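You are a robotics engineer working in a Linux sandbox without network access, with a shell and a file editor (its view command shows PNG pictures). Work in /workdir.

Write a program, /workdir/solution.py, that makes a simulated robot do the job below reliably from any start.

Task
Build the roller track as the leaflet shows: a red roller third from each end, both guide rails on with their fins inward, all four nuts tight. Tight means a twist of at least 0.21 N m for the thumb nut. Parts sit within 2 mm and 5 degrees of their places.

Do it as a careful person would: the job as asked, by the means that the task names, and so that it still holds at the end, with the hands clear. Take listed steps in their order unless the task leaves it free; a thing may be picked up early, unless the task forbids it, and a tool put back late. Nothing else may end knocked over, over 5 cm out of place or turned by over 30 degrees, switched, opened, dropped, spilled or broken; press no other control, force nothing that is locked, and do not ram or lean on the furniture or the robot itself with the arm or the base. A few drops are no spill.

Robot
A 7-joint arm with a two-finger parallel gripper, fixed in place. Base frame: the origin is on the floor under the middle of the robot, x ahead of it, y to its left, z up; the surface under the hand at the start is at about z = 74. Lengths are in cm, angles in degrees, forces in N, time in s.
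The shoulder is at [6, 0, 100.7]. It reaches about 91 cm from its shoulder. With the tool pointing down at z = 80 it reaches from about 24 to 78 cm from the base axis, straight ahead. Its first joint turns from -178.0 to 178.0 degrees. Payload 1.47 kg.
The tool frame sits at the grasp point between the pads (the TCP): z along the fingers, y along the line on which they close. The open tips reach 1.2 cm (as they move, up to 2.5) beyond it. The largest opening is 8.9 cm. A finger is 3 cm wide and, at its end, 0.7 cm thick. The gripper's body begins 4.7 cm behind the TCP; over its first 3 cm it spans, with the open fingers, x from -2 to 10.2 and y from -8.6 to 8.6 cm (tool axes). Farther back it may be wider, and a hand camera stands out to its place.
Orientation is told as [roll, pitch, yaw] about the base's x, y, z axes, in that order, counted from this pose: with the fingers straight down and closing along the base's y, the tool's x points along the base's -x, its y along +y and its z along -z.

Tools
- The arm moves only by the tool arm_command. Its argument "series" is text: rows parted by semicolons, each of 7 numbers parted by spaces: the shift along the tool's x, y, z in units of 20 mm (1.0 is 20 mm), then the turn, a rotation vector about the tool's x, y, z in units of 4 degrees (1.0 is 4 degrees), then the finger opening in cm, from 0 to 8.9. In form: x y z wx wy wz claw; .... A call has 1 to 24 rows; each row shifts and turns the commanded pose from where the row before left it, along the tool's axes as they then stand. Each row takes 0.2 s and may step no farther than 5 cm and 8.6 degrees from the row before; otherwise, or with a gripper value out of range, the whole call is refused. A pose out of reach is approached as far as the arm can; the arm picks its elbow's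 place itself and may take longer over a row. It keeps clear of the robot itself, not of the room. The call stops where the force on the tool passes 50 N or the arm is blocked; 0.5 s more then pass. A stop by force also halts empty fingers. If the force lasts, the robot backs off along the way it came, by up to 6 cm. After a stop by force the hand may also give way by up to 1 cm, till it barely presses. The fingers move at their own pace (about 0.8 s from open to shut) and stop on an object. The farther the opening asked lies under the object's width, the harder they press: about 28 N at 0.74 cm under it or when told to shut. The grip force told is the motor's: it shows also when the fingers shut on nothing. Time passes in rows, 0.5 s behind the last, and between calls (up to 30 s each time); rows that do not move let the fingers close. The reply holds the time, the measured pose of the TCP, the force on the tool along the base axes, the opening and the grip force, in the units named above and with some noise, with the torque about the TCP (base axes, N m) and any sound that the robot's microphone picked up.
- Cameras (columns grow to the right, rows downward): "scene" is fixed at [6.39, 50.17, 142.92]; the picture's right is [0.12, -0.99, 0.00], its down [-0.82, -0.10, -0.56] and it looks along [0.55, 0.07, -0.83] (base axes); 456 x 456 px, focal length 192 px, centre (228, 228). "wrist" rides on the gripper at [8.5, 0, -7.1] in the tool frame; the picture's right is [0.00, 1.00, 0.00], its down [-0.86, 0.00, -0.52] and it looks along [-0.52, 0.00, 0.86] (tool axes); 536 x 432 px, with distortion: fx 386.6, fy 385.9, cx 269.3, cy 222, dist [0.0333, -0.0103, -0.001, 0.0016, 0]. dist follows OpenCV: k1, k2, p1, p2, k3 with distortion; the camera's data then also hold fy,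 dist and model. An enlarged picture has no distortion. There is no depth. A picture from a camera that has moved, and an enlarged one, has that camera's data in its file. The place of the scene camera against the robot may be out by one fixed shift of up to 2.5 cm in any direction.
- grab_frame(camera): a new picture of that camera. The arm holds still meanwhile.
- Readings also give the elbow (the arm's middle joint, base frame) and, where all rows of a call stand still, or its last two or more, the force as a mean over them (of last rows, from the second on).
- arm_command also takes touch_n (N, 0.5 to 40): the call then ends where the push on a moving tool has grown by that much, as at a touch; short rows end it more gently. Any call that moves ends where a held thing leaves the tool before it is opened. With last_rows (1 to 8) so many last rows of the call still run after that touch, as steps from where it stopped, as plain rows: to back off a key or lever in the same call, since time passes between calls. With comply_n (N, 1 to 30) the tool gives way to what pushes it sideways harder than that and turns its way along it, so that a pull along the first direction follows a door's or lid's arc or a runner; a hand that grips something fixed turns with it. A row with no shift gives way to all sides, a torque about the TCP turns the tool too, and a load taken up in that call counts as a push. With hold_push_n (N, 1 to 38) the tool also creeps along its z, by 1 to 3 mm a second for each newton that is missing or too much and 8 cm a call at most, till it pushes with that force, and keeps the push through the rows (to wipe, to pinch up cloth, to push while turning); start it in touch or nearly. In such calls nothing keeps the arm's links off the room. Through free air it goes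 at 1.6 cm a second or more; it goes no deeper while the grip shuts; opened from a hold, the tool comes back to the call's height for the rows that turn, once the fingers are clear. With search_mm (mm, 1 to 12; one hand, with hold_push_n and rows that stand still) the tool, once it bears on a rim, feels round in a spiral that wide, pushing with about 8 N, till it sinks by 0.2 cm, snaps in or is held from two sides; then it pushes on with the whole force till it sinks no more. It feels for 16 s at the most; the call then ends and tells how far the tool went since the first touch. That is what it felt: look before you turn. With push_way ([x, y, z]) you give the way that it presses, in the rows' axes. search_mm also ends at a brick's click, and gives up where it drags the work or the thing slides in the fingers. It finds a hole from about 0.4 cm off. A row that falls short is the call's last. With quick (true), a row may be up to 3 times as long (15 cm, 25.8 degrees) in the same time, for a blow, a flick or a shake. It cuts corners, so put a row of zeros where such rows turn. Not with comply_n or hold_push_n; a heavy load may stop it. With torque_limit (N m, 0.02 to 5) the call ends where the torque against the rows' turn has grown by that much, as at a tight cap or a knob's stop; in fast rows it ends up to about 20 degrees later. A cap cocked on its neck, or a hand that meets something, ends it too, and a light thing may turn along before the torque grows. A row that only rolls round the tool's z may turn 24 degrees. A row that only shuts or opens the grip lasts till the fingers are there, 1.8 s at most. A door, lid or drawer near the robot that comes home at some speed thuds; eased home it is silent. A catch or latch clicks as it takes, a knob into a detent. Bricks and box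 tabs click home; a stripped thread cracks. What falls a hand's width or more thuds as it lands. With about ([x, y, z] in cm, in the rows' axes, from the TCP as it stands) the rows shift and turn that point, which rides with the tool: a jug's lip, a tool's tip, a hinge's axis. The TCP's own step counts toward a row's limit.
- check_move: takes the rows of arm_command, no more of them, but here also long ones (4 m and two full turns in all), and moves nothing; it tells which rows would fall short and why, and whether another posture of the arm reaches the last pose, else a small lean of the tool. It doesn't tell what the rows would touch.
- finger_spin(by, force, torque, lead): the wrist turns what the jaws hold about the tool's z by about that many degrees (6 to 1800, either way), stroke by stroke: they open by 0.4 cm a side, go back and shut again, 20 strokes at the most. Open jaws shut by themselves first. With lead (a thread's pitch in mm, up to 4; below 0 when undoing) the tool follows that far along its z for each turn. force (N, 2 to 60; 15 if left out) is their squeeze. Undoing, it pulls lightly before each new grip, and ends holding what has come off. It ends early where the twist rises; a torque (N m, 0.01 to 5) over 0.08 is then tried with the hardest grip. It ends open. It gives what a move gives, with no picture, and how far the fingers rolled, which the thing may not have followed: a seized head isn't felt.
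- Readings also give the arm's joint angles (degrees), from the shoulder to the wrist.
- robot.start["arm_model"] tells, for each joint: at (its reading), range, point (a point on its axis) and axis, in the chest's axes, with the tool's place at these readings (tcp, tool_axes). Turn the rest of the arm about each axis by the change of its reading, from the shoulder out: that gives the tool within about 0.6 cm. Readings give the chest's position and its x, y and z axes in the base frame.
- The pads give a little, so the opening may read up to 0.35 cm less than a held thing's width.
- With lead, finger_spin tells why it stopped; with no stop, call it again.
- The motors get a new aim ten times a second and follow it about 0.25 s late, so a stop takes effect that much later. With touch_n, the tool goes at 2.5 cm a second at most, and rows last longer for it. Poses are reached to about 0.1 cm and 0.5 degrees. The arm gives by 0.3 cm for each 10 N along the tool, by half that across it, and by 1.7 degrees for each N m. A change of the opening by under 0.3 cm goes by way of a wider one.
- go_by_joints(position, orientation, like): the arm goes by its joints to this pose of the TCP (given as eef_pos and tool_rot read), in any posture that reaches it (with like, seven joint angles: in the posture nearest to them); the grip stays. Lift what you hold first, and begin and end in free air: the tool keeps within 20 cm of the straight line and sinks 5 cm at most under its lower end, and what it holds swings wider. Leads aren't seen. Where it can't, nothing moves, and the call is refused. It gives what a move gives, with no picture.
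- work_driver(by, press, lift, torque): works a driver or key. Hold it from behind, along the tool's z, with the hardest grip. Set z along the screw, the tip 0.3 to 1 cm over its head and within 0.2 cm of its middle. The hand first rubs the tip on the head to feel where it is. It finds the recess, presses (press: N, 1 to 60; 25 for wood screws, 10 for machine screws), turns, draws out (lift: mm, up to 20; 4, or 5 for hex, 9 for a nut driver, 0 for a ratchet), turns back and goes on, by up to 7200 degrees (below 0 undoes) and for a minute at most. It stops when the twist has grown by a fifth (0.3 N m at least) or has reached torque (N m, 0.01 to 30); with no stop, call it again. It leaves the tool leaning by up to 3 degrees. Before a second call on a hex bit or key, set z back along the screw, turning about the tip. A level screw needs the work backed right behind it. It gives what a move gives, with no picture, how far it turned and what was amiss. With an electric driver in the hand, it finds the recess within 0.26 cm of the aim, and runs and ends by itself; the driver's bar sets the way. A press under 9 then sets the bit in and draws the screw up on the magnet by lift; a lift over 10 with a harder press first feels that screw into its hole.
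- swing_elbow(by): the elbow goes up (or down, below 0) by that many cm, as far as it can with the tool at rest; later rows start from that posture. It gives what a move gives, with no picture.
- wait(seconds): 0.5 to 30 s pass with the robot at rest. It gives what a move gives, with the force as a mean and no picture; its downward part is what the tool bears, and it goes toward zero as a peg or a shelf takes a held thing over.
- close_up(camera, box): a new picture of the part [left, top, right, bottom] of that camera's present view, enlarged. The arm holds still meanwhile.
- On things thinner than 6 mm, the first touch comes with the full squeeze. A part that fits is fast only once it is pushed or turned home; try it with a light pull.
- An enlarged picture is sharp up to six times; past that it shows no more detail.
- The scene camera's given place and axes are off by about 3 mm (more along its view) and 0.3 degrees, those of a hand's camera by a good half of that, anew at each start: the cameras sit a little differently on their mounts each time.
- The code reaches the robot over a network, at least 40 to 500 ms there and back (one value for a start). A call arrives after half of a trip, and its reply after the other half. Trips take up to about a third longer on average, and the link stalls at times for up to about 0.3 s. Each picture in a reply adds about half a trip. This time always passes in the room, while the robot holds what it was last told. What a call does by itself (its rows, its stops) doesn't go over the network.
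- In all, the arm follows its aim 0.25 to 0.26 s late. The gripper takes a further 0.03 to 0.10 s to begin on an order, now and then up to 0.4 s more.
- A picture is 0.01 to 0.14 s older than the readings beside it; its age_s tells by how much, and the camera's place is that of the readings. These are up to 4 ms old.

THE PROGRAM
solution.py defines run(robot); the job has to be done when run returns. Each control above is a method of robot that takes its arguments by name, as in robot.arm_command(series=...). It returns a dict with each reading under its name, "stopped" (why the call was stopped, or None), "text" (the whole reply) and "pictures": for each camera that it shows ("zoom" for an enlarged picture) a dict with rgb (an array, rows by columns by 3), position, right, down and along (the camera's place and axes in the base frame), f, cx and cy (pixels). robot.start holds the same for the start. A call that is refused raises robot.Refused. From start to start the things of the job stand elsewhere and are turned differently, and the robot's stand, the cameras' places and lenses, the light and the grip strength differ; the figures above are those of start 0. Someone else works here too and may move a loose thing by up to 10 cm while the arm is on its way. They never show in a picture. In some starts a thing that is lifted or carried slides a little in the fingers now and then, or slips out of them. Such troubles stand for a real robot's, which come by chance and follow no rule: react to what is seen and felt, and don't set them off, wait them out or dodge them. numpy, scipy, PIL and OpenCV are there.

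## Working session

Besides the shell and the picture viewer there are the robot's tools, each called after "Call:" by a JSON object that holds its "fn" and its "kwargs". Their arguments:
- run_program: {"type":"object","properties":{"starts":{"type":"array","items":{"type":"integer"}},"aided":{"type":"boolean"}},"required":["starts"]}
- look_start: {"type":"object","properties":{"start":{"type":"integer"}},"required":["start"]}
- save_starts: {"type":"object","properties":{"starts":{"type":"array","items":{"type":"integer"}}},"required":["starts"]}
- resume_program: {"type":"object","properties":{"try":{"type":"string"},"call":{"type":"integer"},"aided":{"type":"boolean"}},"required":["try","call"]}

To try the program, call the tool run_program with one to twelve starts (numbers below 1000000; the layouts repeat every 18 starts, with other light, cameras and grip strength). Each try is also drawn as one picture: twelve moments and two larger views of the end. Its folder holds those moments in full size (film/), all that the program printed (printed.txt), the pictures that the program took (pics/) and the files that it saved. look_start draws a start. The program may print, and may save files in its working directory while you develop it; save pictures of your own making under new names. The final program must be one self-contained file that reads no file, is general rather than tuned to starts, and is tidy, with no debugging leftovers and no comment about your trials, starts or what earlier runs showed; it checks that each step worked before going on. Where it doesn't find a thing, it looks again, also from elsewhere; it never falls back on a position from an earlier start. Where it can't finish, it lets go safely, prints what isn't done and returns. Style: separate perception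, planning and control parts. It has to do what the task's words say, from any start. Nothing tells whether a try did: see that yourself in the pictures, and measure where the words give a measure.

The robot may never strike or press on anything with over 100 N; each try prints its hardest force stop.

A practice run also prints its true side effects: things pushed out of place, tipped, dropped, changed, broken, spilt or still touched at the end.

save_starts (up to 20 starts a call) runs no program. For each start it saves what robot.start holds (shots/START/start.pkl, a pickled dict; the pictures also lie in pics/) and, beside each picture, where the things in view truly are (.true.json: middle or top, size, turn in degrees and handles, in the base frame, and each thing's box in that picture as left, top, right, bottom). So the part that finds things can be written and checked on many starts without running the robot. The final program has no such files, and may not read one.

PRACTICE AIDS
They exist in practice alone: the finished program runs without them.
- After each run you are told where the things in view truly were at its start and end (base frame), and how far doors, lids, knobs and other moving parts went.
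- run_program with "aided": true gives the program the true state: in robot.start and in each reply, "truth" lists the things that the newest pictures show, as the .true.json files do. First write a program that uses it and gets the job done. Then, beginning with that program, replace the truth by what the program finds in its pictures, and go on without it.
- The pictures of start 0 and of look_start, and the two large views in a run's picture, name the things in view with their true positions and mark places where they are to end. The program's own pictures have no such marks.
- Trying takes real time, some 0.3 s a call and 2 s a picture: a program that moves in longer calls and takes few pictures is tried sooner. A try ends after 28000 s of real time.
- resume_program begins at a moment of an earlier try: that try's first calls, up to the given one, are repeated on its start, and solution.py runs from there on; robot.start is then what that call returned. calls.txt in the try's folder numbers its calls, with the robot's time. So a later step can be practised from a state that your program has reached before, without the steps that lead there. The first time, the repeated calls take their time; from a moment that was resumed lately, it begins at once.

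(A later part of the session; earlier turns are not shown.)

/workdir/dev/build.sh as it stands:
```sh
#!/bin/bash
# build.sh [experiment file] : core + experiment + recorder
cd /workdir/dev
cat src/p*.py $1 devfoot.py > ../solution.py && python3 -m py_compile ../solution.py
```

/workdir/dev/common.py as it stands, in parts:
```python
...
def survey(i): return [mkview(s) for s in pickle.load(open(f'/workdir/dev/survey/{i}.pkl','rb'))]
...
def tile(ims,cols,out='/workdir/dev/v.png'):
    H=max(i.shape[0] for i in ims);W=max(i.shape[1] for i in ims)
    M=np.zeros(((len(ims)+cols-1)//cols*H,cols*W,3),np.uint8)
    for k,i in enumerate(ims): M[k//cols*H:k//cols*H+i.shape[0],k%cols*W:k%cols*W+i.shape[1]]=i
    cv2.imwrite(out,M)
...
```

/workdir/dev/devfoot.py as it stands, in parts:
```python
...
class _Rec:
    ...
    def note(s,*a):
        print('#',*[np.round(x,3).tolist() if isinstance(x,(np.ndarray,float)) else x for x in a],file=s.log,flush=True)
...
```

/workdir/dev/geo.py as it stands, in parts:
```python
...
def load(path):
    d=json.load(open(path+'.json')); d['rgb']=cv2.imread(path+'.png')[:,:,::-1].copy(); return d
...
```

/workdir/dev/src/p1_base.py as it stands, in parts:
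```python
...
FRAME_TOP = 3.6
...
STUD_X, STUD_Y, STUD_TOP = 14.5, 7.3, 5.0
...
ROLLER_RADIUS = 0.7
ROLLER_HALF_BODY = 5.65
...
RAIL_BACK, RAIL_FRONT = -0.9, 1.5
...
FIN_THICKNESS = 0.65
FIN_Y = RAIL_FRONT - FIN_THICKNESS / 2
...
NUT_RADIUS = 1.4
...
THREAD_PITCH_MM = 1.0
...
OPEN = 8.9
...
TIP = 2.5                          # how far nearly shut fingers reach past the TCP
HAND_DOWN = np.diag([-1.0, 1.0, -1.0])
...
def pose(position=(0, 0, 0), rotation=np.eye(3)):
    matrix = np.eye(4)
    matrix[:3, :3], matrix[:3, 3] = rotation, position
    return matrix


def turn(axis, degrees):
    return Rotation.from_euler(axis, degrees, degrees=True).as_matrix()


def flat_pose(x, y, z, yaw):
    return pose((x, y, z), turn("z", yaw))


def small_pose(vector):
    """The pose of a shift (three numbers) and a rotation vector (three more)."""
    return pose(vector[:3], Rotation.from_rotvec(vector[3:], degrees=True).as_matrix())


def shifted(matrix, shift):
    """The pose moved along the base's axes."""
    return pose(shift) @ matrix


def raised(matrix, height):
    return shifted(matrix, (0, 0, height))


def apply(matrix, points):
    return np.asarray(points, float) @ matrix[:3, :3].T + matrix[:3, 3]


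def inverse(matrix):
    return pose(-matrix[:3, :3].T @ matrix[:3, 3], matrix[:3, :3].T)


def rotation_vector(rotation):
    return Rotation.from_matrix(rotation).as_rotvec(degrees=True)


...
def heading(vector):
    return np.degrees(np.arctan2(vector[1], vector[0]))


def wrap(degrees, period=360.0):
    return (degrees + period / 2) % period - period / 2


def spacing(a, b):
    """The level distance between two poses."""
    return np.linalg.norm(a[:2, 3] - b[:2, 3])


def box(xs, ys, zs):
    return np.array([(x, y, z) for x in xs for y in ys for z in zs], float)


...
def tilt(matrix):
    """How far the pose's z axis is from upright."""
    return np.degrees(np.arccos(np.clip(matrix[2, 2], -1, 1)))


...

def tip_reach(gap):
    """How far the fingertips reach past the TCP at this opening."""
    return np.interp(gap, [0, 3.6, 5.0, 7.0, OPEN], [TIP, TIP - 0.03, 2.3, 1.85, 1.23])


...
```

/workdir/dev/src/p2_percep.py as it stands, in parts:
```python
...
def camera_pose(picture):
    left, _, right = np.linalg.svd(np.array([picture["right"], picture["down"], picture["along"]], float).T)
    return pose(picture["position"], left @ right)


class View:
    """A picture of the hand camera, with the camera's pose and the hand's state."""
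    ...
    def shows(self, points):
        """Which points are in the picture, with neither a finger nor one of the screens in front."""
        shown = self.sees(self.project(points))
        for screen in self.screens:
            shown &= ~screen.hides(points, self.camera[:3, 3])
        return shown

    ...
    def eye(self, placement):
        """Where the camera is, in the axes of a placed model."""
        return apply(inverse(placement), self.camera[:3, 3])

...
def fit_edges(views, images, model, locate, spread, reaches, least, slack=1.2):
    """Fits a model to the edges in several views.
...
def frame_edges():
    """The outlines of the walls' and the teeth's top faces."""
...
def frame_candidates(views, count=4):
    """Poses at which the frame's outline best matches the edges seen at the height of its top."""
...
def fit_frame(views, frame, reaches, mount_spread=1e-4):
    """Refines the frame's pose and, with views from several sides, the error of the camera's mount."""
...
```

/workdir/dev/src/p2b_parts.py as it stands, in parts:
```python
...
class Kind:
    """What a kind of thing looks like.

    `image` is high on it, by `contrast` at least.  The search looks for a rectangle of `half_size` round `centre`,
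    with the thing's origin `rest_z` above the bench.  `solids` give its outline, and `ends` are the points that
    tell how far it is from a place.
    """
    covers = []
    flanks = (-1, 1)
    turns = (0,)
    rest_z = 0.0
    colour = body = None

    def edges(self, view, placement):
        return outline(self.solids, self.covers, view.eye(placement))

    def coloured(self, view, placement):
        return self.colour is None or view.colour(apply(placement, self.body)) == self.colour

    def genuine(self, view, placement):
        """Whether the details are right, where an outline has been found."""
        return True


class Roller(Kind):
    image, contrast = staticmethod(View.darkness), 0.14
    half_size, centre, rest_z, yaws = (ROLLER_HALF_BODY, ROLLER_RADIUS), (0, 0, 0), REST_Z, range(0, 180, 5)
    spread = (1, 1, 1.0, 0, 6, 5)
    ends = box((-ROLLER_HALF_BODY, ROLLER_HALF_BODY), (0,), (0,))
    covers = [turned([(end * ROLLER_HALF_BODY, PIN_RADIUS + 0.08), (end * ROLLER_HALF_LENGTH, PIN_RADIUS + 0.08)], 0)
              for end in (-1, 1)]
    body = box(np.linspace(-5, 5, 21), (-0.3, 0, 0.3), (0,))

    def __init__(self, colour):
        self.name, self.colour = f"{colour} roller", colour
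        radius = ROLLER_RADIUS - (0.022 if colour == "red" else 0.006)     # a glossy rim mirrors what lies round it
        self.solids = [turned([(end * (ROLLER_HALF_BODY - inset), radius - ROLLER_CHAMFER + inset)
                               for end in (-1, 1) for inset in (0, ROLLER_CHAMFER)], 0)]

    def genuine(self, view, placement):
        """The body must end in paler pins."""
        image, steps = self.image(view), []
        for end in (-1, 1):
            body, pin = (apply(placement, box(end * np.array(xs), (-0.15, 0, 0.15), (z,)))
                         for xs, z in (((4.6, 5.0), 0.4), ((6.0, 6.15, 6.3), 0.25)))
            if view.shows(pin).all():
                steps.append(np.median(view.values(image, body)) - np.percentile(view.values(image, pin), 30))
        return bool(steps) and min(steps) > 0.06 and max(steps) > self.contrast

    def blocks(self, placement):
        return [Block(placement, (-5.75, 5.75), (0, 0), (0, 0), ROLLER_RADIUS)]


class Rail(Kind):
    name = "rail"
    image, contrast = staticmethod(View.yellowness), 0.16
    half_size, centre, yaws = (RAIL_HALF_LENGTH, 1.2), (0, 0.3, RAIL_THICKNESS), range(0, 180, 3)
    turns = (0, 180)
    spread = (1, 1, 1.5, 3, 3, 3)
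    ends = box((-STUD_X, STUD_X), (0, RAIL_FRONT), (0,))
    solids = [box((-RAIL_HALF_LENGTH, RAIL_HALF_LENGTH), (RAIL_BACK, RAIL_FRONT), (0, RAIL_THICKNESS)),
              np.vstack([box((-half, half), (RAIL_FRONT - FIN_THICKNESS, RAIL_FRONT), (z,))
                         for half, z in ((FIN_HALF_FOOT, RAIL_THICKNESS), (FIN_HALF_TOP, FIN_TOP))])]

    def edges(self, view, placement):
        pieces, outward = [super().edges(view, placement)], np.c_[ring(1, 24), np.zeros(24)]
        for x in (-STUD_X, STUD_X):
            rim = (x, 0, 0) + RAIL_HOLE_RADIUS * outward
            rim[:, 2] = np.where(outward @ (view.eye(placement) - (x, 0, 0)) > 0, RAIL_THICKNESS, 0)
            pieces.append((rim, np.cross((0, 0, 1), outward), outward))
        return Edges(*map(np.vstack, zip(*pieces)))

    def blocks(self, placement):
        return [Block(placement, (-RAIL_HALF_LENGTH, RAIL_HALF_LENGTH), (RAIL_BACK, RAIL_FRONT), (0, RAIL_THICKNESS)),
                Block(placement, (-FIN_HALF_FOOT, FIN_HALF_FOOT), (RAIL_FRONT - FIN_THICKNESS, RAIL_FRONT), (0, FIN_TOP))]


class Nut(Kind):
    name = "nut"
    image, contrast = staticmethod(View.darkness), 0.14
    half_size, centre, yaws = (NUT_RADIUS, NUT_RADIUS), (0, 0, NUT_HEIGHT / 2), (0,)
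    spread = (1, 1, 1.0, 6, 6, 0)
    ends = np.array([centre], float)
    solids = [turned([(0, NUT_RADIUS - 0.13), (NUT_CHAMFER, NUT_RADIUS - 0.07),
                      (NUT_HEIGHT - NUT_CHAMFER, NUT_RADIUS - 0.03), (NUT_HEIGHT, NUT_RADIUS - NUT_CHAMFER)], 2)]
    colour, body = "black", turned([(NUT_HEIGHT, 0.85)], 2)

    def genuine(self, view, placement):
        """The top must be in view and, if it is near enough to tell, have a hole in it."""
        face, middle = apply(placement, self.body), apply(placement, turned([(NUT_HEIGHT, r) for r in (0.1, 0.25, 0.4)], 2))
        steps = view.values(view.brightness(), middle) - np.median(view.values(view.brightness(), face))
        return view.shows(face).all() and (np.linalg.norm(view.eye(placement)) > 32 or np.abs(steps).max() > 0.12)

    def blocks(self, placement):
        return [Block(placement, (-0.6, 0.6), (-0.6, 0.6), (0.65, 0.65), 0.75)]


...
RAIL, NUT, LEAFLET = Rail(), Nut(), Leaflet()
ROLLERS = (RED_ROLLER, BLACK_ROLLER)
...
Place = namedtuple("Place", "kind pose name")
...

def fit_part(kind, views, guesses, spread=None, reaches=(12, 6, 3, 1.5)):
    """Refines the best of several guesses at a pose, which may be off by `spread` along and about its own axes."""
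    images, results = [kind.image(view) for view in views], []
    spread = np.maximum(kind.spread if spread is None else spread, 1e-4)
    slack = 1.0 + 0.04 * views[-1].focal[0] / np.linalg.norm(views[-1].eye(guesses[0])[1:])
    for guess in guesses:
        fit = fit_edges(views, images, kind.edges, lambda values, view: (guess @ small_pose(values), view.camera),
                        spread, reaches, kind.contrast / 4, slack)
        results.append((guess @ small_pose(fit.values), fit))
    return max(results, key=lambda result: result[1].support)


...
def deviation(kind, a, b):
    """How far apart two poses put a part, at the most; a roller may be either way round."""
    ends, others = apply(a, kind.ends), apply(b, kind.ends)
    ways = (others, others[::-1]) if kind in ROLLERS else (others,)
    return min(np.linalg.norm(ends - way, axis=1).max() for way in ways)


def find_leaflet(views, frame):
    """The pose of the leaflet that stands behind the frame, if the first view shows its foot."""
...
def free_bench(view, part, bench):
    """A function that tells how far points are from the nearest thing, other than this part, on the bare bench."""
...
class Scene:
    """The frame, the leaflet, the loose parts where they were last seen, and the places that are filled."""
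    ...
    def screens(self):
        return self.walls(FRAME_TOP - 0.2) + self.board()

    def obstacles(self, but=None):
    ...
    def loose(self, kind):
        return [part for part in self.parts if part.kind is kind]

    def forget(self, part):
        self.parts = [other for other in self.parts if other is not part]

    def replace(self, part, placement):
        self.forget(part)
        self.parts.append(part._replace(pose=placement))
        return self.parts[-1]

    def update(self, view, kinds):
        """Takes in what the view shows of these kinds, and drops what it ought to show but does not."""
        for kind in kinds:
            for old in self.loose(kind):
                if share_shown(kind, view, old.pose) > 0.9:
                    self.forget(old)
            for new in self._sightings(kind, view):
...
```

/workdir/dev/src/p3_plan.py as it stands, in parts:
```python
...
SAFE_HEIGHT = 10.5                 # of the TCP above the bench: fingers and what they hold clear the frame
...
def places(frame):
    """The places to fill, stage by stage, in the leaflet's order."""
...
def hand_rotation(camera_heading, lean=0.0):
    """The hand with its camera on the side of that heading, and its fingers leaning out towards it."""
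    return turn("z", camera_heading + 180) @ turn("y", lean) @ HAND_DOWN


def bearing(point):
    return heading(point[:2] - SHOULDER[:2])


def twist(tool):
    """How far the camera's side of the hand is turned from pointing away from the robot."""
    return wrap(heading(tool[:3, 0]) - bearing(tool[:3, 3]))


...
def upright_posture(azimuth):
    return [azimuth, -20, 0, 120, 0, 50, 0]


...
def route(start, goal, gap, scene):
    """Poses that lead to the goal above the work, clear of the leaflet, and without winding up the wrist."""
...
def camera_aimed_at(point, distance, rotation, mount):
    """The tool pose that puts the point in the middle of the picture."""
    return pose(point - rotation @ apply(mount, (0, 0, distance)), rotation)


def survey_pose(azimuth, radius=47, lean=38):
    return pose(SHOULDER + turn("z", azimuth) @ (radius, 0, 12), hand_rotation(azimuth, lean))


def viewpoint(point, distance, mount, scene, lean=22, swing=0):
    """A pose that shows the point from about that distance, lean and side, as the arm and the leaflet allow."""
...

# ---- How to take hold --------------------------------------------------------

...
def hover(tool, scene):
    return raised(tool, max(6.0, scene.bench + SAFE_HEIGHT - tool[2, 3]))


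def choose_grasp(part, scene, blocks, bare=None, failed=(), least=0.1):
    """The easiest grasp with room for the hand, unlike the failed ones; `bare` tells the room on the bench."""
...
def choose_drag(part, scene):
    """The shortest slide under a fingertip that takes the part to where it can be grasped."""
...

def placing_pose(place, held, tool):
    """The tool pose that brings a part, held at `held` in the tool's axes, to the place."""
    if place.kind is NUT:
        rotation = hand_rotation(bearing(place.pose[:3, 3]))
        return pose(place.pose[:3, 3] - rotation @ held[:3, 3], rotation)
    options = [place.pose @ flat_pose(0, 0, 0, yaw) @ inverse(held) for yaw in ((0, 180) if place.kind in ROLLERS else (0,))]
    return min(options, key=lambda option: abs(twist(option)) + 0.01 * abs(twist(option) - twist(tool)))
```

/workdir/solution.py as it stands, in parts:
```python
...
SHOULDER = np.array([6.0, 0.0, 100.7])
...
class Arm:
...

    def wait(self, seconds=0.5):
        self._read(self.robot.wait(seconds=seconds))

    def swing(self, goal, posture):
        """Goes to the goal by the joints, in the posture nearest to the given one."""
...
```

View /workdir/runs/012_start2/film.png

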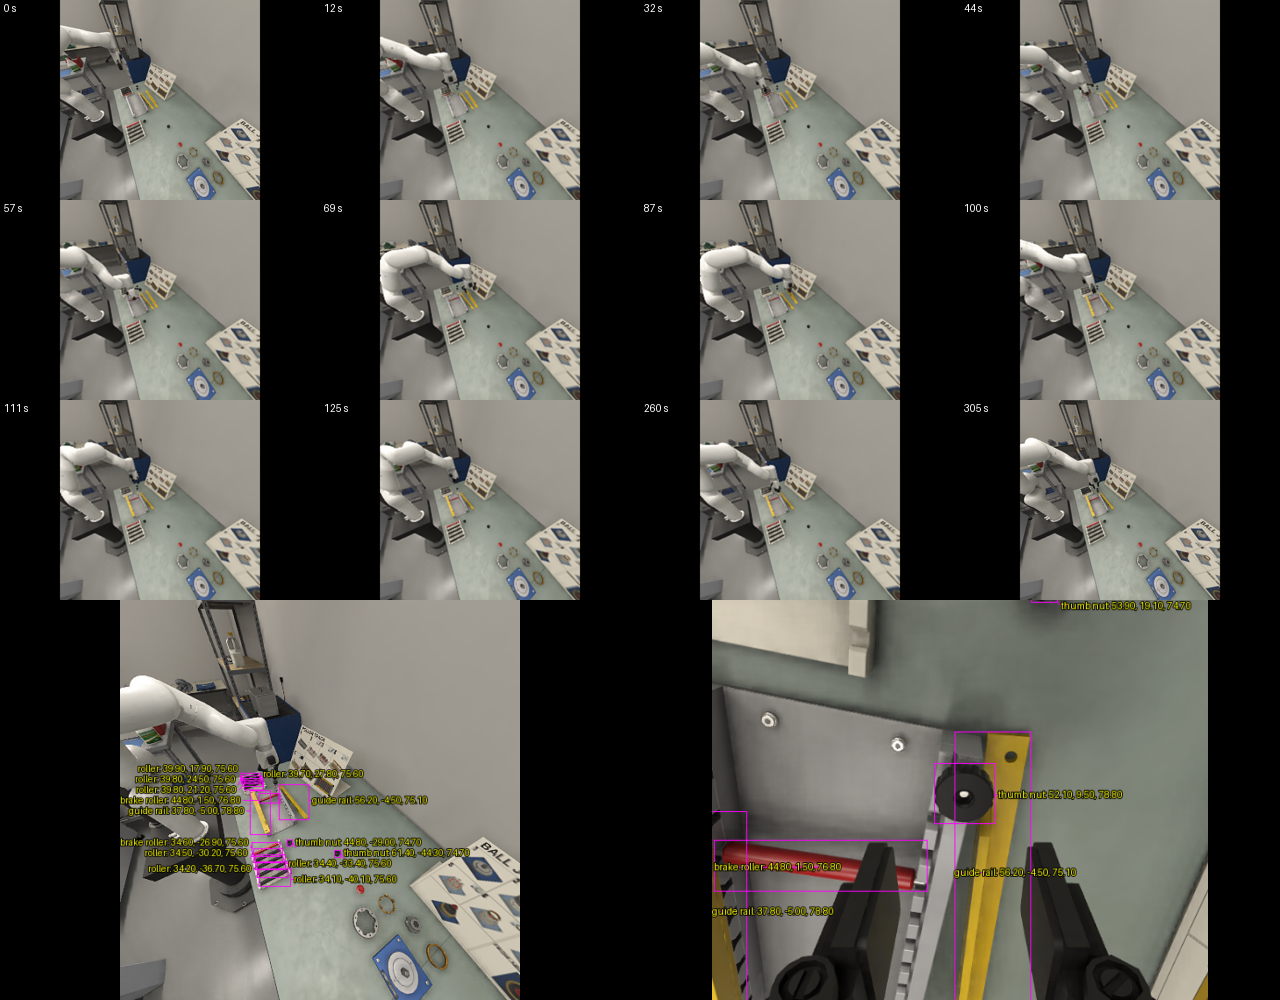

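```bash
cd /workdir/dev; cat > t_show.py <<'E'
from common import *
run=sys.argv[1]; ns=eval(sys.argv[2]); sc=float(sys.argv[3]) if len(sys.argv)>3 else 1
ims=[]
for n in ns:
    s=pickle.load(open(f'../runs/{run}/p{n:04d}.pkl','rb'))
    im=cv2.resize(np.uint8(s['pic']['rgb'][:,:,::-1]),None,fx=sc,fy=sc,interpolation=cv2.INTER_CUBIC).copy()
    cv2.putText(im,str(n),(5,22),0,0.7,(0,0,255),2); ims.append(im)
tile(ims,3 if sc<1.3 else 2)
E
python3 t_show.py 012_start2 '[3,18,24,41,69,77,80,105,115]'
```

```text
(no output)
```

View /workdir/dev/v.png

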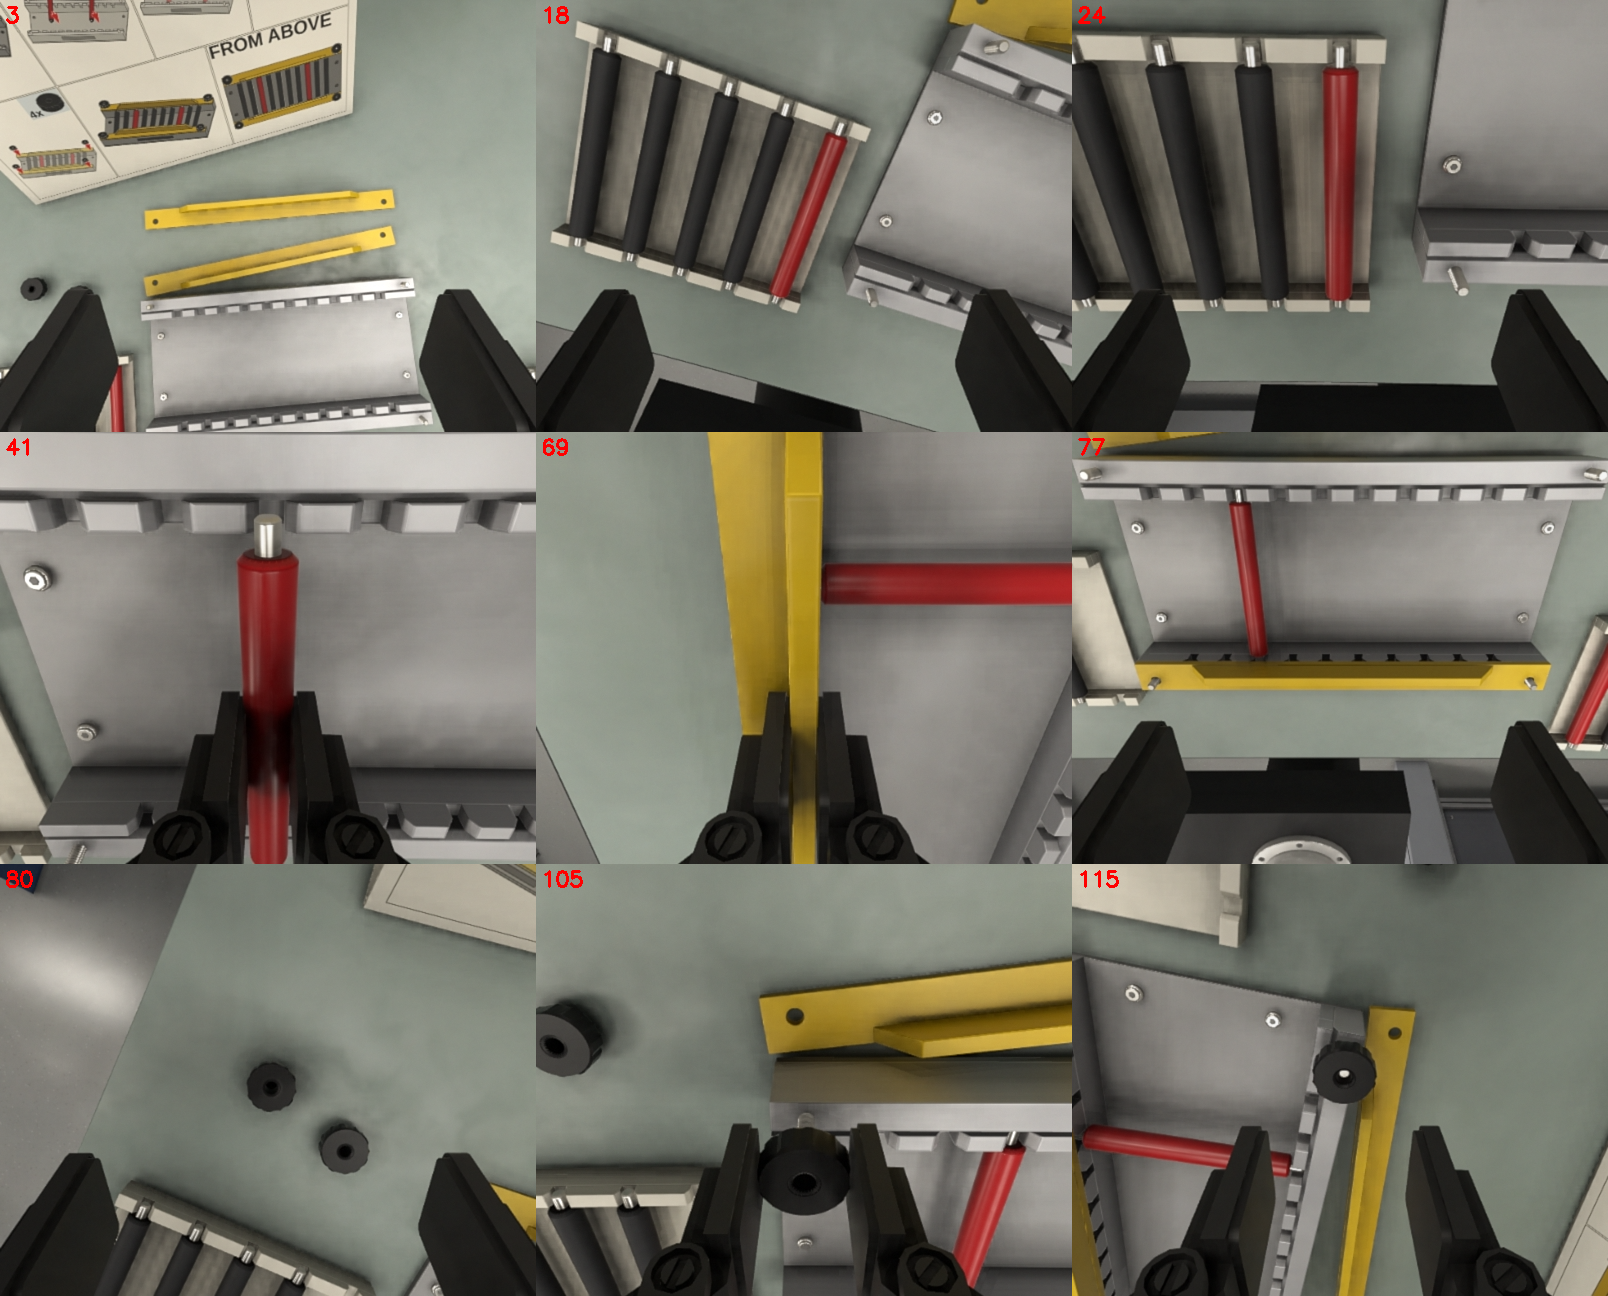

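```bash
cd /workdir/dev; cat > t_find.py <<'E'
from common import *
F=pickle.load(open('frames.pkl','rb'))
for i in eval(sys.argv[1]):
    out=[]
    for v in survey(i):
        t0=time.time()
        r=max((fit_frame([v],c,[4,2,1.5]) for c in frame_candidates([v],2)),key=lambda r:r[2].support)
        sh=v.shows(apply(r[0],frame_edges().points)).mean()
        out.append(f'az{bearing(v.tool[:3,3]):.0f}: s{r[2].support:.2f} sh{sh:.2f} d{spacing(r[0],F[i]):.1f}')
    print(i,f'b{bearing(F[i][:3,3]):.0f} r{spacing(F[i],pose(SHOULDER)):.0f}',*out,round(time.time()-t0,1),flush=True)
E
(python3 t_find.py 'range(9)' > o1.txt &  python3 t_find.py 'range(9,18)' > o2.txt; wait); cat o1.txt o2.txt; grep -n "stopped in row" ../runs/012_start2/calls.txt | head -3; sed -n 40,44p ../runs/012_start2/calls.txt | cut -c1-400
```

```text
0 b50 r51 az72: s1.00 sh0.64 d0.1 az36: s0.98 sh0.82 d0.0 az0: s0.26 sh0.99 d41.2 az-36: s0.28 sh0.99 d90.5 0.5
1 b44 r51 az72: s1.00 sh0.50 d0.1 az36: s0.97 sh0.91 d0.0 az-0: s0.26 sh1.00 d50.8 az-36: s0.27 sh1.00 d87.8 0.5
2 b-7 r39 az72: s0.42 sh0.40 d95.9 az36: s0.31 sh0.85 d24.1 az-0: s0.98 sh0.75 d0.0 az-36: s0.47 sh0.72 d13.0 0.5
3 b32 r47 az72: s0.97 sh0.24 d0.2 az36: s0.99 sh0.92 d0.0 az-0: s0.93 sh0.44 d0.2 az-36: s0.19 sh0.96 d79.2 0.5
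4 b38 r51 az72: s0.99 sh0.35 d0.2 az36: s1.00 sh1.00 d0.0 az-0: s0.26 sh0.83 d20.8 az-36: s0.27 sh1.00 d84.0 0.5
5 b63 r48 az72: s0.99 sh0.90 d0.0 az36: s0.96 sh0.58 d0.1 az-0: s0.35 sh0.62 d74.9 az-36: s0.23 sh0.91 d73.3 0.4
6 b0 r44 az72: s0.31 sh0.64 d90.8 az36: s0.99 sh0.37 d0.3 az0: s0.99 sh0.99 d0.0 az-36: s0.97 sh0.37 d0.3 0.6
7 b39 r56 az72: s1.00 sh0.34 d0.1 az36: s0.99 sh1.00 d0.0 az0: s0.17 sh1.00 d38.5 az-36: s0.67 sh0.50 d100.3 0.6
8 b44 r51 az72: s1.00 sh0.49 d0.1 az36: s1.00 sh0.89 d0.0 az-0: s0.25 sh1.00 d41.0 az-36: s0.27 sh1.00 d87.2 0.5
9 b44 r46 az72: s0.98 sh0.54 d0.1 az36: s1.00 sh0.92 d0.0 az-0: s0.24 sh1.00 d39.1 az-36: s0.24 sh0.96 d62.0 0.6
10 b44 r51 az72: s0.97 sh0.49 d0.1 az36: s0.98 sh0.91 d0.0 az0: s0.29 sh0.89 d31.3 az-36: s0.26 sh0.99 d86.1 0.6
11 b39 r56 az72: s1.00 sh0.36 d0.3 az36: s0.99 sh1.00 d0.0 az-1: s0.88 sh0.27 d0.3 az-36: s0.69 sh0.50 d100.4 0.5
12 b39 r51 az72: s1.00 sh0.35 d0.0 az36: s0.99 sh0.99 d0.0 az0: s1.00 sh0.20 d0.1 az-36: s0.27 sh1.00 d84.2 0.5
13 b38 r46 az72: s0.99 sh0.40 d0.1 az36: s0.99 sh1.00 d0.0 az-0: s1.00 sh0.30 d0.1 az-36: s0.23 sh0.97 d58.3 0.6
14 b49 r56 az72: s0.99 sh0.64 d0.1 az36: s1.00 sh0.91 d0.1 az-0: s0.19 sh1.00 d41.6 az-36: s0.68 sh0.49 d103.7 0.6
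15 b-6 r49 az72: s0.39 sh0.58 d99.3 az36: s0.21 sh1.00 d29.7 az-0: s0.97 sh0.93 d0.0 az-36: s0.98 sh0.47 d0.1 0.5
16 b44 r51 az72: s1.00 sh0.50 d0.0 az36: s0.96 sh0.91 d0.0 az0: s0.30 sh0.77 d45.8 az-36: s0.27 sh0.97 d85.9 0.5
17 b44 r56 az72: s0.95 sh0.48 d0.2 az36: s0.92 sh0.92 d0.0 az0: s0.25 sh0.75 d20.2 az-36: s0.27 sh0.99 d90.5 0.4
40 53.6 s arm_command
41 53.9 s grab_frame
42 57.4 s arm_command
43 57.7 s grab_frame
44 59.0 s arm_command
```

```bash
cd /workdir/dev; python3 - <<'E'
import re
p='src/p2_percep.py'; s=open(p).read()
s+='''

def find_frame(view):
    """The frame's pose, with its y axis away from the robot, if the view shows enough of it."""
    frame, _, fit = max((fit_frame([view], guess, (4, 2, 1.5)) for guess in frame_candidates([view])),
                        key=lambda result: result[2].support)
    if fit.support < 0.8 or view.shows(apply(frame, frame_edges().points)).mean() < 0.4:
        return None
    return frame if frame[:2, 1] @ frame[:2, 3] > 0 else frame @ flat_pose(0, 0, 0, 180)
'''
open(p,'w').write(s)

p='src/p2b_parts.py'; s=open(p).read()
s=s.replace('''    with the thing's origin `rest_z` above the bench.  `solids` give its outline, and `ends` are the points that
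    tell how far it is from a place.
    """''','''    with the thing's origin `rest_z` above the bench.  `solids` give its outline, and `ends` are the points that
    tell how far it is from a place.  The fingers close on it across `width`, round `core`, along the axes marked in
    `pinched`; `play` is how far it may then be off along and about the tool's axes.
    """''')
s=s.replace('''    rest_z = 0.0
    colour = body = None
''','''    rest_z = 0.0
    core = (0, 0, 0)
    colour = body = None
''')
s=s.replace('''    ends = box((-ROLLER_HALF_BODY, ROLLER_HALF_BODY), (0,), (0,))
''','''    ends = box((-ROLLER_HALF_BODY, ROLLER_HALF_BODY), (0,), (0,))
    width, pinched, play = 2 * ROLLER_RADIUS, (0, 1, 1), (0.5, 0.05, 0.3, 0, 4, 0.3)
    viewing_distance = 26
''')
s=s.replace('''    ends = box((-STUD_X, STUD_X), (0, RAIL_FRONT), (0,))
''','''    ends = box((-STUD_X, STUD_X), (0, RAIL_FRONT), (0,))
    width, core, pinched, play = FIN_THICKNESS, (0, FIN_Y, 0), (0, 1, 0), (0.5, 0.05, 0.3, 0.5, 3, 0.2)
    viewing_distance = 36
''')
s=s.replace('''    ends = np.array([centre], float)
''','''    ends = np.array([centre], float)
    width, pinched, play = 2 * NUT_RADIUS, (1, 1, 0), (0.5, 0.03, 0, 0, 0, 0)
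    viewing_distance = 24
''')
s=s.replace('''def fit_part(kind, views, guesses, spread=None, reaches=(12, 6, 3, 1.5)):
    """Refines the best of several guesses at a pose, which may be off by `spread` along and about its own axes."""
    images, results = [kind.image(view) for view in views], []
    spread = np.maximum(kind.spread if spread is None else spread, 1e-4)
    slack = 1.0 + 0.04 * views[-1].focal[0] / np.linalg.norm(views[-1].eye(guesses[0])[1:])
    for guess in guesses:
        fit = fit_edges(views, images, kind.edges, lambda values, view: (guess @ small_pose(values), view.camera),
                        spread, reaches, kind.contrast / 4, slack)
        results.append((guess @ small_pose(fit.values), fit))
    return max(results, key=lambda result: result[1].support)
''','''def fit_part(kind, views, guesses, spread=None, reaches=(12, 6, 3, 1.5), axes=None):
    """Refines the best of several guesses at a pose, which may be off by `spread` along and about `axes` or its own."""
    images = [kind.image(view) for view in views]
    spread = np.maximum(kind.spread if spread is None else spread, 1e-4)
    slack = 1.0 + 0.04 * views[-1].focal[0] / np.linalg.norm(views[-1].eye(guesses[0])[1:])

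    def refine(guess):
        pivot = guess if axes is None else axes
        local = inverse(pivot) @ guess
        fit = fit_edges(views, images, kind.edges, lambda values, view: (pivot @ small_pose(values) @ local, view.camera),
                        spread, reaches, kind.contrast / 4, slack)
        return pivot @ small_pose(fit.values) @ local, fit

    return max(map(refine, guesses), key=lambda result: result[1].support)


def squared_up(kind, held):
    """A part's pose in the tool's axes once the fingers have closed on it, given the one before."""
    way = held[1, :3] * kind.pinched
    way /= np.linalg.norm(way)
    pivot = apply(inverse(held), PADS[:3, 3])
    pivot -= way * (way @ (pivot - kind.core))
    rotation = Rotation.from_rotvec(np.cross(held[:3, :3] @ way, (0, 1, 0))).as_matrix() @ held[:3, :3]
    return pose(PADS[:3, 3] - rotation @ pivot, rotation)


def fit_held(kind, view, held):
    """Where the view shows a part in the tool's axes, given where it was; None if it is not there."""
    pads = view.tool @ PADS
    guesses = [pads @ pose((x, 0, 0), turn("y", pitch)) @ inverse(PADS) @ held
               for x, pitch in ((0, 0), (-0.7, 0), (0.7, 0), (0, 8), (0, -8)) if kind is not NUT or not pitch]
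    placement, fit = fit_part(kind, [view], guesses, kind.play, (20, 10, 5, 2, 1.5), pads)
    REC.note('held', kind.name, (inverse(view.tool) @ placement)[:3, 3], 'was', held[:3, 3], 'rot', rotation_vector((inverse(view.tool) @ placement)[:3, :3] @ held[:3, :3].T), 'sup', fit.support, fit.error)  #DEV
    return inverse(view.tool) @ placement if fit.support > 0.6 else None


def seen_in_place(place, view):
    """Whether the view shows the right part at the place."""
    placement, fit = fit_part(place.kind, [view], [place.pose], np.array(place.kind.spread) / 4, (6, 3, 1.5))
    REC.note('check', place.name, 'sup', fit.support, 'dev', deviation(place.kind, placement, place.pose), fit.values, place.kind.coloured(view, placement))  #DEV
    return fit.support > 0.5 and deviation(place.kind, placement, place.pose) < 0.4 and place.kind.coloured(view, placement)
''')
s=s.replace('''    def replace(self, part, placement):
        self.forget(part)
        self.parts.append(part._replace(pose=placement))
        return self.parts[-1]
''','''    def replace(self, part, placement):
        self.forget(part)
        self.parts.append(part._replace(pose=placement))
        return self.parts[-1]

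    def has(self, place):
        return any(other is place for other in self.filled)

    def vacate(self, place):
        self.filled = [other for other in self.filled if other is not place]
''')
open(p,'w').write(s)

p='src/p1_base.py'; s=open(p).read()
s=s.replace('''def tip_reach(gap):''','''PADS = pose((0, 0, TIP - 0.6))      # where the fingers bear on what they hold, in the tool's axes


def tip_reach(gap):''')
open(p,'w').write(s)

p='src/p3_plan.py'; s=open(p).read()
s=s.replace('''# ---- How to take hold ---''','''def frame_viewpoints(frame, mount):
    """Poses that show the frame from sides far enough apart to tell the error of the camera's mount."""
    target, ahead = apply(frame, (0, 3, FRAME_TOP)), heading(frame[:3, 1])
    return [camera_aimed_at(target, distance, hand_rotation(ahead + swing, lean), mount)
            for swing, lean, distance in ((0, 25, 32), (80, 0, 28), (0, 0, 28), (-80, 0, 28))]


def lookouts(frame):
    """Poses that show the bench round the frame: first the likely places, then nearer and wider ones."""
    middle = bearing(frame[:3, 3])
    return ([survey_pose(middle + swing) for swing in (0, 34, -34)]
            + [survey_pose(middle + swing, 42, 5) for swing in (-40, 0, 40)]
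            + [survey_pose(middle + swing, 58, 30) for swing in (45, 15, -15, -45)])


def overview(frame, mount):
    """A pose that shows all the places."""
    return camera_aimed_at(apply(frame, (0, -1.5, FRAME_TOP)), 36, hand_rotation(heading(frame[:3, 1]), 25), mount)


def choose_part(place, scene, failed):
    """The loose part that suits the place best, of those seen whole if there are any, and not yet failed with."""
    def cost(part):
        effort = spacing(part.pose, scene.frame) + 0.2 * spacing(part.pose, place.pose)
        if part.kind is NUT:
            effort = spacing(part.pose, place.pose)
        elif part.kind is RAIL:
            effort = abs(wrap(heading(part.pose[:3, 0]) - heading(place.pose[:3, 0]))) / 4
        troubles = sum(part.kind.blocks(part.pose)[0].distance(tool[:3, 3]) < 2.5 for tool in failed)
        return effort + 100 * (part.shown < 0.85 and part.kind is not RAIL) + 15 * troubles

    return min(scene.loose(place.kind), key=cost, default=None)


# ---- How to take hold ---''')
s=s.replace('''def placing_pose(place, held, tool):''','''# ---- How to put down ---------------------------------------------------------

def placing_pose(place, held, tool):''')
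open(p,'w').write(s)
E
cat > src/p4_control.py <<'E'


# =============================================================================
# Control
# =============================================================================

class Setback(Exception):
    """A step did not work out; another attempt may."""


class Arm:
    """Moves the hand between poses in the base frame and takes pictures."""

    def __init__(self, robot):
        self.robot = robot
        self.opening = OPEN
        self.correction = np.eye(4)
        self._read(robot.start)
        self.aim = self.tool.copy()
        self.mount = inverse(self.tool) @ camera_pose(robot.start["pictures"]["wrist"])

    def _read(self, reply):
        self.tool = pose(reply["eef_pos"], turn("xyz", reply["tool_rot"]) @ HAND_DOWN)
        self.gap, self.joints = reply["finger_gap"], reply["joint angles"]
        self.stopped = reply["stopped"]

    def _track(self, reply, aim):
        """Keeps the commanded pose, which the robot does not report, in step with the readings."""
        self._read(reply)
        miss = inverse(aim) @ self.tool
        arrived = not self.stopped and np.linalg.norm(miss[:3, 3]) < 0.8 \
            and np.linalg.norm(rotation_vector(miss[:3, :3])) < 2.0
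        self.aim = aim if arrived else self.tool.copy()
        return arrived

    def _rows(self, start, goal, step):
        """Rows along the straight line, each with the pose that it leads to."""
        shift = goal[:3, 3] - start[:3, 3]
        spin = rotation_vector(start[:3, :3].T @ goal[:3, :3])
        count = int(np.ceil(max(np.linalg.norm(shift) / step, np.linalg.norm(spin) / 8.0, 1e-6)))
        rows, here = [], start
        for _ in range(count):
            move = np.r_[here[:3, :3].T @ shift, spin] / count
            here = here @ small_pose(move)
            rows.append((np.r_[move[:3] / 2, move[3:] / 4, self.opening], here))
        return rows

    def move(self, *goals, opening=None, step=4.0, rest=0, **options):
        """Goes straight from goal to goal, then rests for so many rows; tells whether it got there."""
        if opening is not None:
            self.opening = opening
        rows, here = [], self.aim
        for goal in goals:
            rows += self._rows(here, goal, step)
            here = goal
        rows += self._rows(here, here, step) * rest
        for first in range(0, len(rows), 24):
            batch = rows[first:first + 24]
            series = "; ".join(" ".join(f"{number:.5f}" for number in row) for row, _ in batch)
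            if not self._track(self.robot.arm_command(series=series, **options), batch[-1][1]):
                return False
        return True

    def settle(self, goal, points=((0, 0, 0),), tolerance=0.05):
        """Goes to the goal and corrects the aim till these points of the tool are level with their places."""
        arrived = self.move(goal, step=2.0, rest=1)
        for attempt in range(8):
            misses = apply(goal, points) - apply(self.tool, points)
            if not arrived or np.linalg.norm(misses[:, :2], axis=1).max() < tolerance * (1 + attempt / 8):
                break
            spin = rotation_vector(self.tool[:3, :3].T @ goal[:3, :3])
            arrived = self.move(shifted(self.aim, 0.6 * (goal[:3, 3] - self.tool[:3, 3]))
                                @ small_pose(np.r_[0, 0, 0, 0.6 * spin * (np.abs(spin) > 0.12)]), rest=1)
        return arrived

    def lower(self, depth, push, step=0.15):
        """Goes down by that much, or till it pushes that hard; tells whether it touched."""
        return not self.move(raised(self.aim, -depth), step=step, touch_n=push)

    def rise(self, height, step=2.0):
        return self.move(raised(self.aim, height), step=step)

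    def slide(self, shift, push):
        """Moves along a surface while pressing on it."""
        self.move(shifted(self.aim, shift), step=0.25, hold_push_n=push)
        self.aim = self.tool.copy()

    def grip(self, opening):
        self.move(self.aim, opening=opening)

    def holds(self, kind):
        return self.opening == 0 and abs(self.gap - kind.width) < 0.3

    def screw(self, torque):
        """Turns what is between the fingers for a while; tells how far, and whether the torque was reached."""
        reply = self.robot.finger_spin(by=1800, torque=torque, lead=THREAD_PITCH_MM)
        self._read(reply)
        self.aim, self.opening = self.tool.copy(), max(self.gap, 2 * NUT_RADIUS + 0.8)
        return reply.get("fingers rolled", 0), "torque asked" in (self.stopped or "")

    def swing(self, goal):
        """Goes to the goal by the joints, with the elbow up."""
        angles = Rotation.from_matrix(goal[:3, :3] @ HAND_DOWN).as_euler("xyz", degrees=True)
        posture = upright_posture(bearing(goal[:3, 3]))
        return self._track(self.robot.go_by_joints(position=goal[:3, 3].tolist(), orientation=angles.tolist(),
                                                   like=posture), goal)

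    def raise_elbow(self):
        """Brings the elbow back up if it has sagged to one side."""
        if abs(self.joints[2]) > 25:
            self._track(self.robot.swing_elbow(by=20), self.aim)

    def look(self):
        picture = self.robot.grab_frame(camera="wrist")["pictures"]["wrist"]
        return View(picture, camera_pose(picture) @ self.correction, self.tool, self.gap)
E
cat > src/p5_job.py <<'E'


# =============================================================================
# The job
# =============================================================================

ATTEMPTS = 8                       # for each place
TIGHTENING_TORQUE = 0.32           # N m; 0.21 is the least that counts as tight


class Job:
    """Fills the places one by one, checking each step by sight or touch."""

    def __init__(self, robot):
        self.robot, self.arm = robot, Arm(robot)
        self.scene, self.stages = None, []
        self.load = None           # the part in the hand, where it was taken from
        self.held = None           # its pose in the tool's axes
        self.failed = []           # grasps that did not work

    def build(self):
        self.locate_frame()
        self.survey()
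        for stage in self.stages:
            for _ in range(3):
                for place in self.vacancies(stage):
                    self.fill(place)
                self.review()
                if not self.vacancies(stage):
                    break
            else:
                raise Setback("parts do not stay in their places")

    def vacancies(self, last):
        """The places that are still to fill, up to the end of that stage."""
        count = [stage is last for stage in self.stages].index(True) + 1
        return [place for stage in self.stages[:count] for place in stage if not self.scene.has(place)]

    def fill(self, place):
        for attempt in range(ATTEMPTS):
            try:
                REC.note('=====', place.name, attempt)  #DEV
                self.fetch(place)
                (self.seat_roller if place.kind in ROLLERS else self.seat_rail if place.kind is RAIL else self.seat_nut)(place)
                self.confirm(place)
                return
            except Setback as setback:
                print(f"{place.name}: {setback}")
                REC.note('SETBACK', str(setback))  #DEV
                self.clear_hand()
        raise Setback(f"gave up on the {place.name}")

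    # ---- Moving and looking

    def travel(self, goal, step=4.0):
        if not self.arm.move(*route(self.arm.aim, goal, self.arm.gap, self.scene), step=step, rest=2):
            self.check_load()
            raise Setback("the hand did not get where it was sent")

    def look(self, goal=None):
        if goal is not None:
            self.arm.opening = OPEN
            self.travel(goal)
        view = self.arm.look()
        view.screens = self.scene.screens()
        return view

    def take_in(self, view):
        """Updates the scene with what the view shows of the parts that are still needed."""
        self.scene.update(view, dict.fromkeys(place.kind for place in self.vacancies(self.stages[-1])))

    def locate_frame(self):
        """Sweeps the bench till the frame is in view, then measures it and the camera's mount from several sides."""
        arm, start = self.arm, bearing(self.arm.tool[:3, 3])
        for azimuth in sorted(range(-90, 121, 30), key=lambda azimuth: abs(azimuth - start)):
            arm.swing(survey_pose(azimuth))
            arm.wait()
            frame = find_frame(arm.look())
            if frame is None:
                continue
            self.scene = Scene(frame)
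            views = [self.look(tool) for tool in frame_viewpoints(frame, arm.mount)]
            for view in views:
                view.screens = []
            frame, correction, fit = fit_frame(views, frame, (10, 5, 2, 1.5), 0.25)
            REC.note('frame', frame[:3, 3], heading(frame[:, 0]), fit.values, fit.support, fit.error)  #DEV
            if fit.support > 0.7:
                self.scene, self.stages, arm.correction = Scene(frame), places(frame), correction
                _pk.dump((frame, correction), open('cal.pkl', 'wb'))  #DEV
                return
        raise Setback("the frame is not to be seen")

    def survey(self):
        views = [self.look(tool) for tool in lookouts(self.scene.frame)[:3]]
        self.scene.leaflet = find_leaflet(views, self.scene.frame)
        for view in views:
            view.screens = self.scene.screens()
            self.take_in(view)
        REC.note('leaflet', None if self.scene.leaflet is None else self.scene.leaflet[:3, 3], [(p.kind.name, p.pose[:3, 3].round(1).tolist(), round(p.shown, 2)) for p in self.scene.parts])  #DEV

    def review(self):
        """Looks the work over, and counts as vacant what is not seen in its place."""
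        view = self.look(overview(self.scene.frame, self.arm.mount))
        for place in list(self.scene.filled):
            if not seen_in_place(place, view) and not seen_in_place(place, self.look_at(place)):
                self.scene.vacate(place)

    def look_at(self, thing, swing=0):
        kind = thing.kind
        return self.look(viewpoint(apply(thing.pose, kind.centre), kind.viewing_distance, self.arm.mount, self.scene,
                                   swing=swing))

    def find(self, place):
        """A loose part for the place, with a fresh close view of it."""
        elsewhere = iter(lookouts(self.scene.frame))
        while True:
            hint = choose_part(place, self.scene, self.failed)
            if hint is None:
                lookout = next(elsewhere, None)
                if lookout is None:
                    raise Setback(f"no loose {place.kind.name} is to be seen")
                self.take_in(self.look(lookout))
                continue
            view = self.look_at(hint)
            self.scene.forget(hint)
            known = list(self.scene.parts)
            self.take_in(view)
            fresh = [part for part in self.scene.loose(place.kind) if not any(part is old for old in known)]
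            REC.note('hint', hint.pose[:3, 3], hint.shown, [(p.pose[:3, 3].round(1).tolist(), round(p.shown, 2)) for p in fresh])  #DEV
            part = min(fresh, key=lambda part: spacing(part.pose, hint.pose), default=None)
            if part is not None and spacing(part.pose, hint.pose) < 1.5:
                return part, view

    # ---- Taking hold

    def fetch(self, place):
        """Ends with a part for the place in the hand, clear above the work."""
        for _ in range(5):
            self.arm.raise_elbow()
            part, view = self.find(place)
            grasp = self.plan_grasp(part, view)
            if grasp is None:
                self.drag(part)
                continue
            closer = self.look(hover(grasp.tool, self.scene))
            placement, fit = fit_part(part.kind, [view, closer], [part.pose])
            moved = fit_part(part.kind, [closer], [placement], np.array(part.kind.spread) / 50, (2, 1.5))[1].support < 0.6
            REC.note('refit', placement[:3, 3], fit.values, fit.support, 'moved', moved)  #DEV
            if moved:
                self.scene.forget(part)
                self.take_in(closer)
                continue
            part = self.scene.replace(part, levelled(part.kind, placement, self.scene.bench))
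            grasp = self.plan_grasp(part, view)
            if grasp is None:
                continue
            self.pick(part, grasp)
            if part.kind is not NUT or tilt(self.held @ pose(rotation=HAND_DOWN)) < 4:
                return
            self.bring_nearer(grasp)
        raise Setback("could not get hold of the part")

    def plan_grasp(self, part, view):
        bare = free_bench(view, part, self.scene.bench) if part.pose[2, 3] < self.scene.bench + 0.3 else None
        return choose_grasp(part, self.scene, self.scene.obstacles(but=part), bare, self.failed)

    def pick(self, part, grasp):
        arm = self.arm
        REC.note('grasp', grasp.tool[:3, 3], 'tw', twist(grasp.tool), 'lean', tilt(grasp.tool @ pose(rotation=HAND_DOWN)), grasp.opening, grasp.cost)  #DEV
        self.failed.append(grasp.tool)
        arm.opening = grasp.opening
        self.travel(hover(grasp.tool, self.scene))
        arm.settle(raised(grasp.tool, 2.0), tolerance=0.07 if part.kind is NUT else 0.12)
        if arm.lower(arm.tool[2, 3] - grasp.tool[2, 3], 4, step=0.4) and arm.tool[2, 3] - grasp.tool[2, 3] > 0.25:
            raise Setback("the fingers met something on the way down")
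        arm.grip(0)
        if not arm.holds(part.kind):
            raise Setback("the fingers did not close on the part")
        self.scene.forget(part)
        self.load, self.held = part, squared_up(part.kind, inverse(arm.tool) @ part.pose)
        arm.move(hover(grasp.tool, self.scene), step=1.5)
        self.check_load()
        self.failed.pop()

    def check_load(self):
        if self.load is not None and not self.arm.holds(self.load.kind):
            self.load = None
            raise Setback("the part slipped out of the fingers")

    def drag(self, part):
        """Slides a part that lies too close to something out into the open."""
        arm, drag = self.arm, choose_drag(part, self.scene)
        if drag is None:
            self.failed.append(part.pose)
            raise Setback("there is no room for the fingers")
        REC.note('drag', drag.tool[:3, 3], drag.shift)  #DEV
        arm.opening = 0
        self.travel(hover(drag.tool, self.scene))
        arm.settle(raised(drag.tool, 2.0), tolerance=0.1)
        if arm.lower(2.4, 3, step=0.2) and arm.tool[2, 3] - drag.tool[2, 3] < 0.3:
            arm.slide(drag.shift, 6)
            self.scene.replace(part, shifted(part.pose, drag.shift))
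        arm.move(hover(arm.aim, self.scene), step=1.5)

    def bring_nearer(self, grasp):
        """Puts down a nut that could only be taken with the hand leaning, where the hand can stand upright."""
        raise NotImplementedError

    # ---- Putting down

    def approach(self, place, height, points, tolerance):
        """Brings the load that high over the place, by where the camera shows it in the fingers."""
        arm = self.arm
        self.travel(hover(placing_pose(place, self.held, arm.tool), self.scene), step=3.0)
        self.check_load()
        held = fit_held(place.kind, arm.look(), self.held)
        if held is None:
            raise Setback("the part is not where it should be in the fingers")
        self.held = held
        goal = placing_pose(place, held, arm.tool)
        arm.settle(raised(goal, height), apply(held, points), tolerance)
        self.check_load()
        REC.note('miss', apply(inverse(place.pose), apply(arm.tool @ held, points)))  #DEV

    def height_over(self, place):
        return (self.arm.tool @ self.held)[2, 3] - place.pose[2, 3]

    def let_go(self, play):
        self.arm.grip(self.load.kind.width + 2 * play)
        self.load = None
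        self.arm.move(hover(self.arm.aim, self.scene), step=1.5)

    def seat_roller(self, place):
        for _ in range(3):
            self.approach(place, 1.4, place.kind.ends, 0.08)
            self.arm.lower(self.height_over(place) + 0.3, 3)
            self.check_load()
            REC.note('height', self.height_over(place))  #DEV
            if self.height_over(place) < 0.25:
                return self.let_go(0.25)
            self.arm.rise(2)
        raise Setback("the roller does not go into its slots")

    def seat_rail(self, place):
        holes = box((-STUD_X, STUD_X), (0,), (0,))
        for _ in range(3):
            self.approach(place, 1.9, holes, 0.07)
            for push in (3, 6, 8):
                self.arm.lower(self.height_over(place) + 0.3, push)
                self.check_load()
                REC.note('height', self.height_over(place), apply(inverse(place.pose), apply(self.arm.tool @ self.held, holes)))  #DEV
                if self.height_over(place) < 0.4:
                    return self.let_go(0.4)
            self.arm.rise(2)
        raise Setback("the rail does not go over its studs")

    def seat_nut(self, place):
        arm = self.arm
        self.approach(place, 1.3, [(0, 0, 0)], 0.05)
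        arm.lower(self.height_over(place) - 0.4, 3, step=0.1)
        self.check_load()
        REC.note('height', self.height_over(place), apply(inverse(place.pose), (arm.tool @ self.held)[:3, 3]))  #DEV
        arm.look()  #DEV
        self.load = None
        for _ in range(6):
            rolled, tight = arm.screw(TIGHTENING_TORQUE)
            if tight:
                break
        else:
            raise Setback("the nut does not get tight")
        arm.move(hover(arm.aim, self.scene), step=1.5)

    def confirm(self, place):
        self.arm.grip(OPEN)
        if not seen_in_place(place, self.look()) and not seen_in_place(place, self.look_at(place)):
            raise Setback("the part is not seen in its place")
        self.scene.filled.append(place)

    def clear_hand(self):
        """Puts back what the hand holds, and lifts it clear."""
        arm = self.arm
        if self.load is not None and arm.holds(self.load.kind):
            origin = Place(self.load.kind, self.load.pose, "")
            self.travel(hover(self.load.pose @ inverse(self.held), self.scene))
            arm.settle(raised(self.load.pose @ inverse(self.held), 2))
            arm.lower(self.height_over(origin) + 0.5, 3)
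            self.scene.parts.append(self.load)
            self.let_go(0.3)
        elif arm.tool[2, 3] < self.scene.bench + SAFE_HEIGHT - 0.5:
            if arm.opening == 0:
                arm.grip(min(OPEN, arm.gap + 0.6))
            arm.move(hover(arm.aim, self.scene), step=1.5)
        self.load = None


def run(robot):
    job = Job(robot)
    try:
        job.build()
    except Setback as setback:
        print(f"Stopped: {setback}")
    left = job.vacancies(job.stages[-1]) if job.stages else None
    print("The roller track is built." if left == [] else "Not done: " + (", ".join(place.name for place in left) if left else "everything"))
E
python3 - <<'E'
p='/workdir/dev/src/p4_control.py'; s=open(p).read()
s=s.replace('''    def holds(self, kind):''','''    def wait(self, seconds=0.5):
        self._read(self.robot.wait(seconds=seconds))

    def holds(self, kind):''')
open(p,'w').write(s)
p='/workdir/dev/src/p2b_parts.py'; s=open(p).read()
s=s.replace('''def squared_up(kind, held):''','''def levelled(kind, placement, bench):
    """The pose laid flat on the bench, if it is nearly so."""
    if kind in ROLLERS or tilt(placement) > 8 or placement[2, 3] > bench + 0.5:
        return placement
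    middle = apply(placement, kind.centre)
    return flat_pose(*middle[:2], bench + kind.centre[2], heading(placement[:3, 0])) @ pose(-np.array(kind.centre))


def squared_up(kind, held):''')
open(p,'w').write(s)
E
ls src/p*.py; ./build.sh
```

```text
src/p1_base.py
src/p2_percep.py
src/p2b_parts.py
src/p3_plan.py
src/p4_control.py
src/p5_job.py
```

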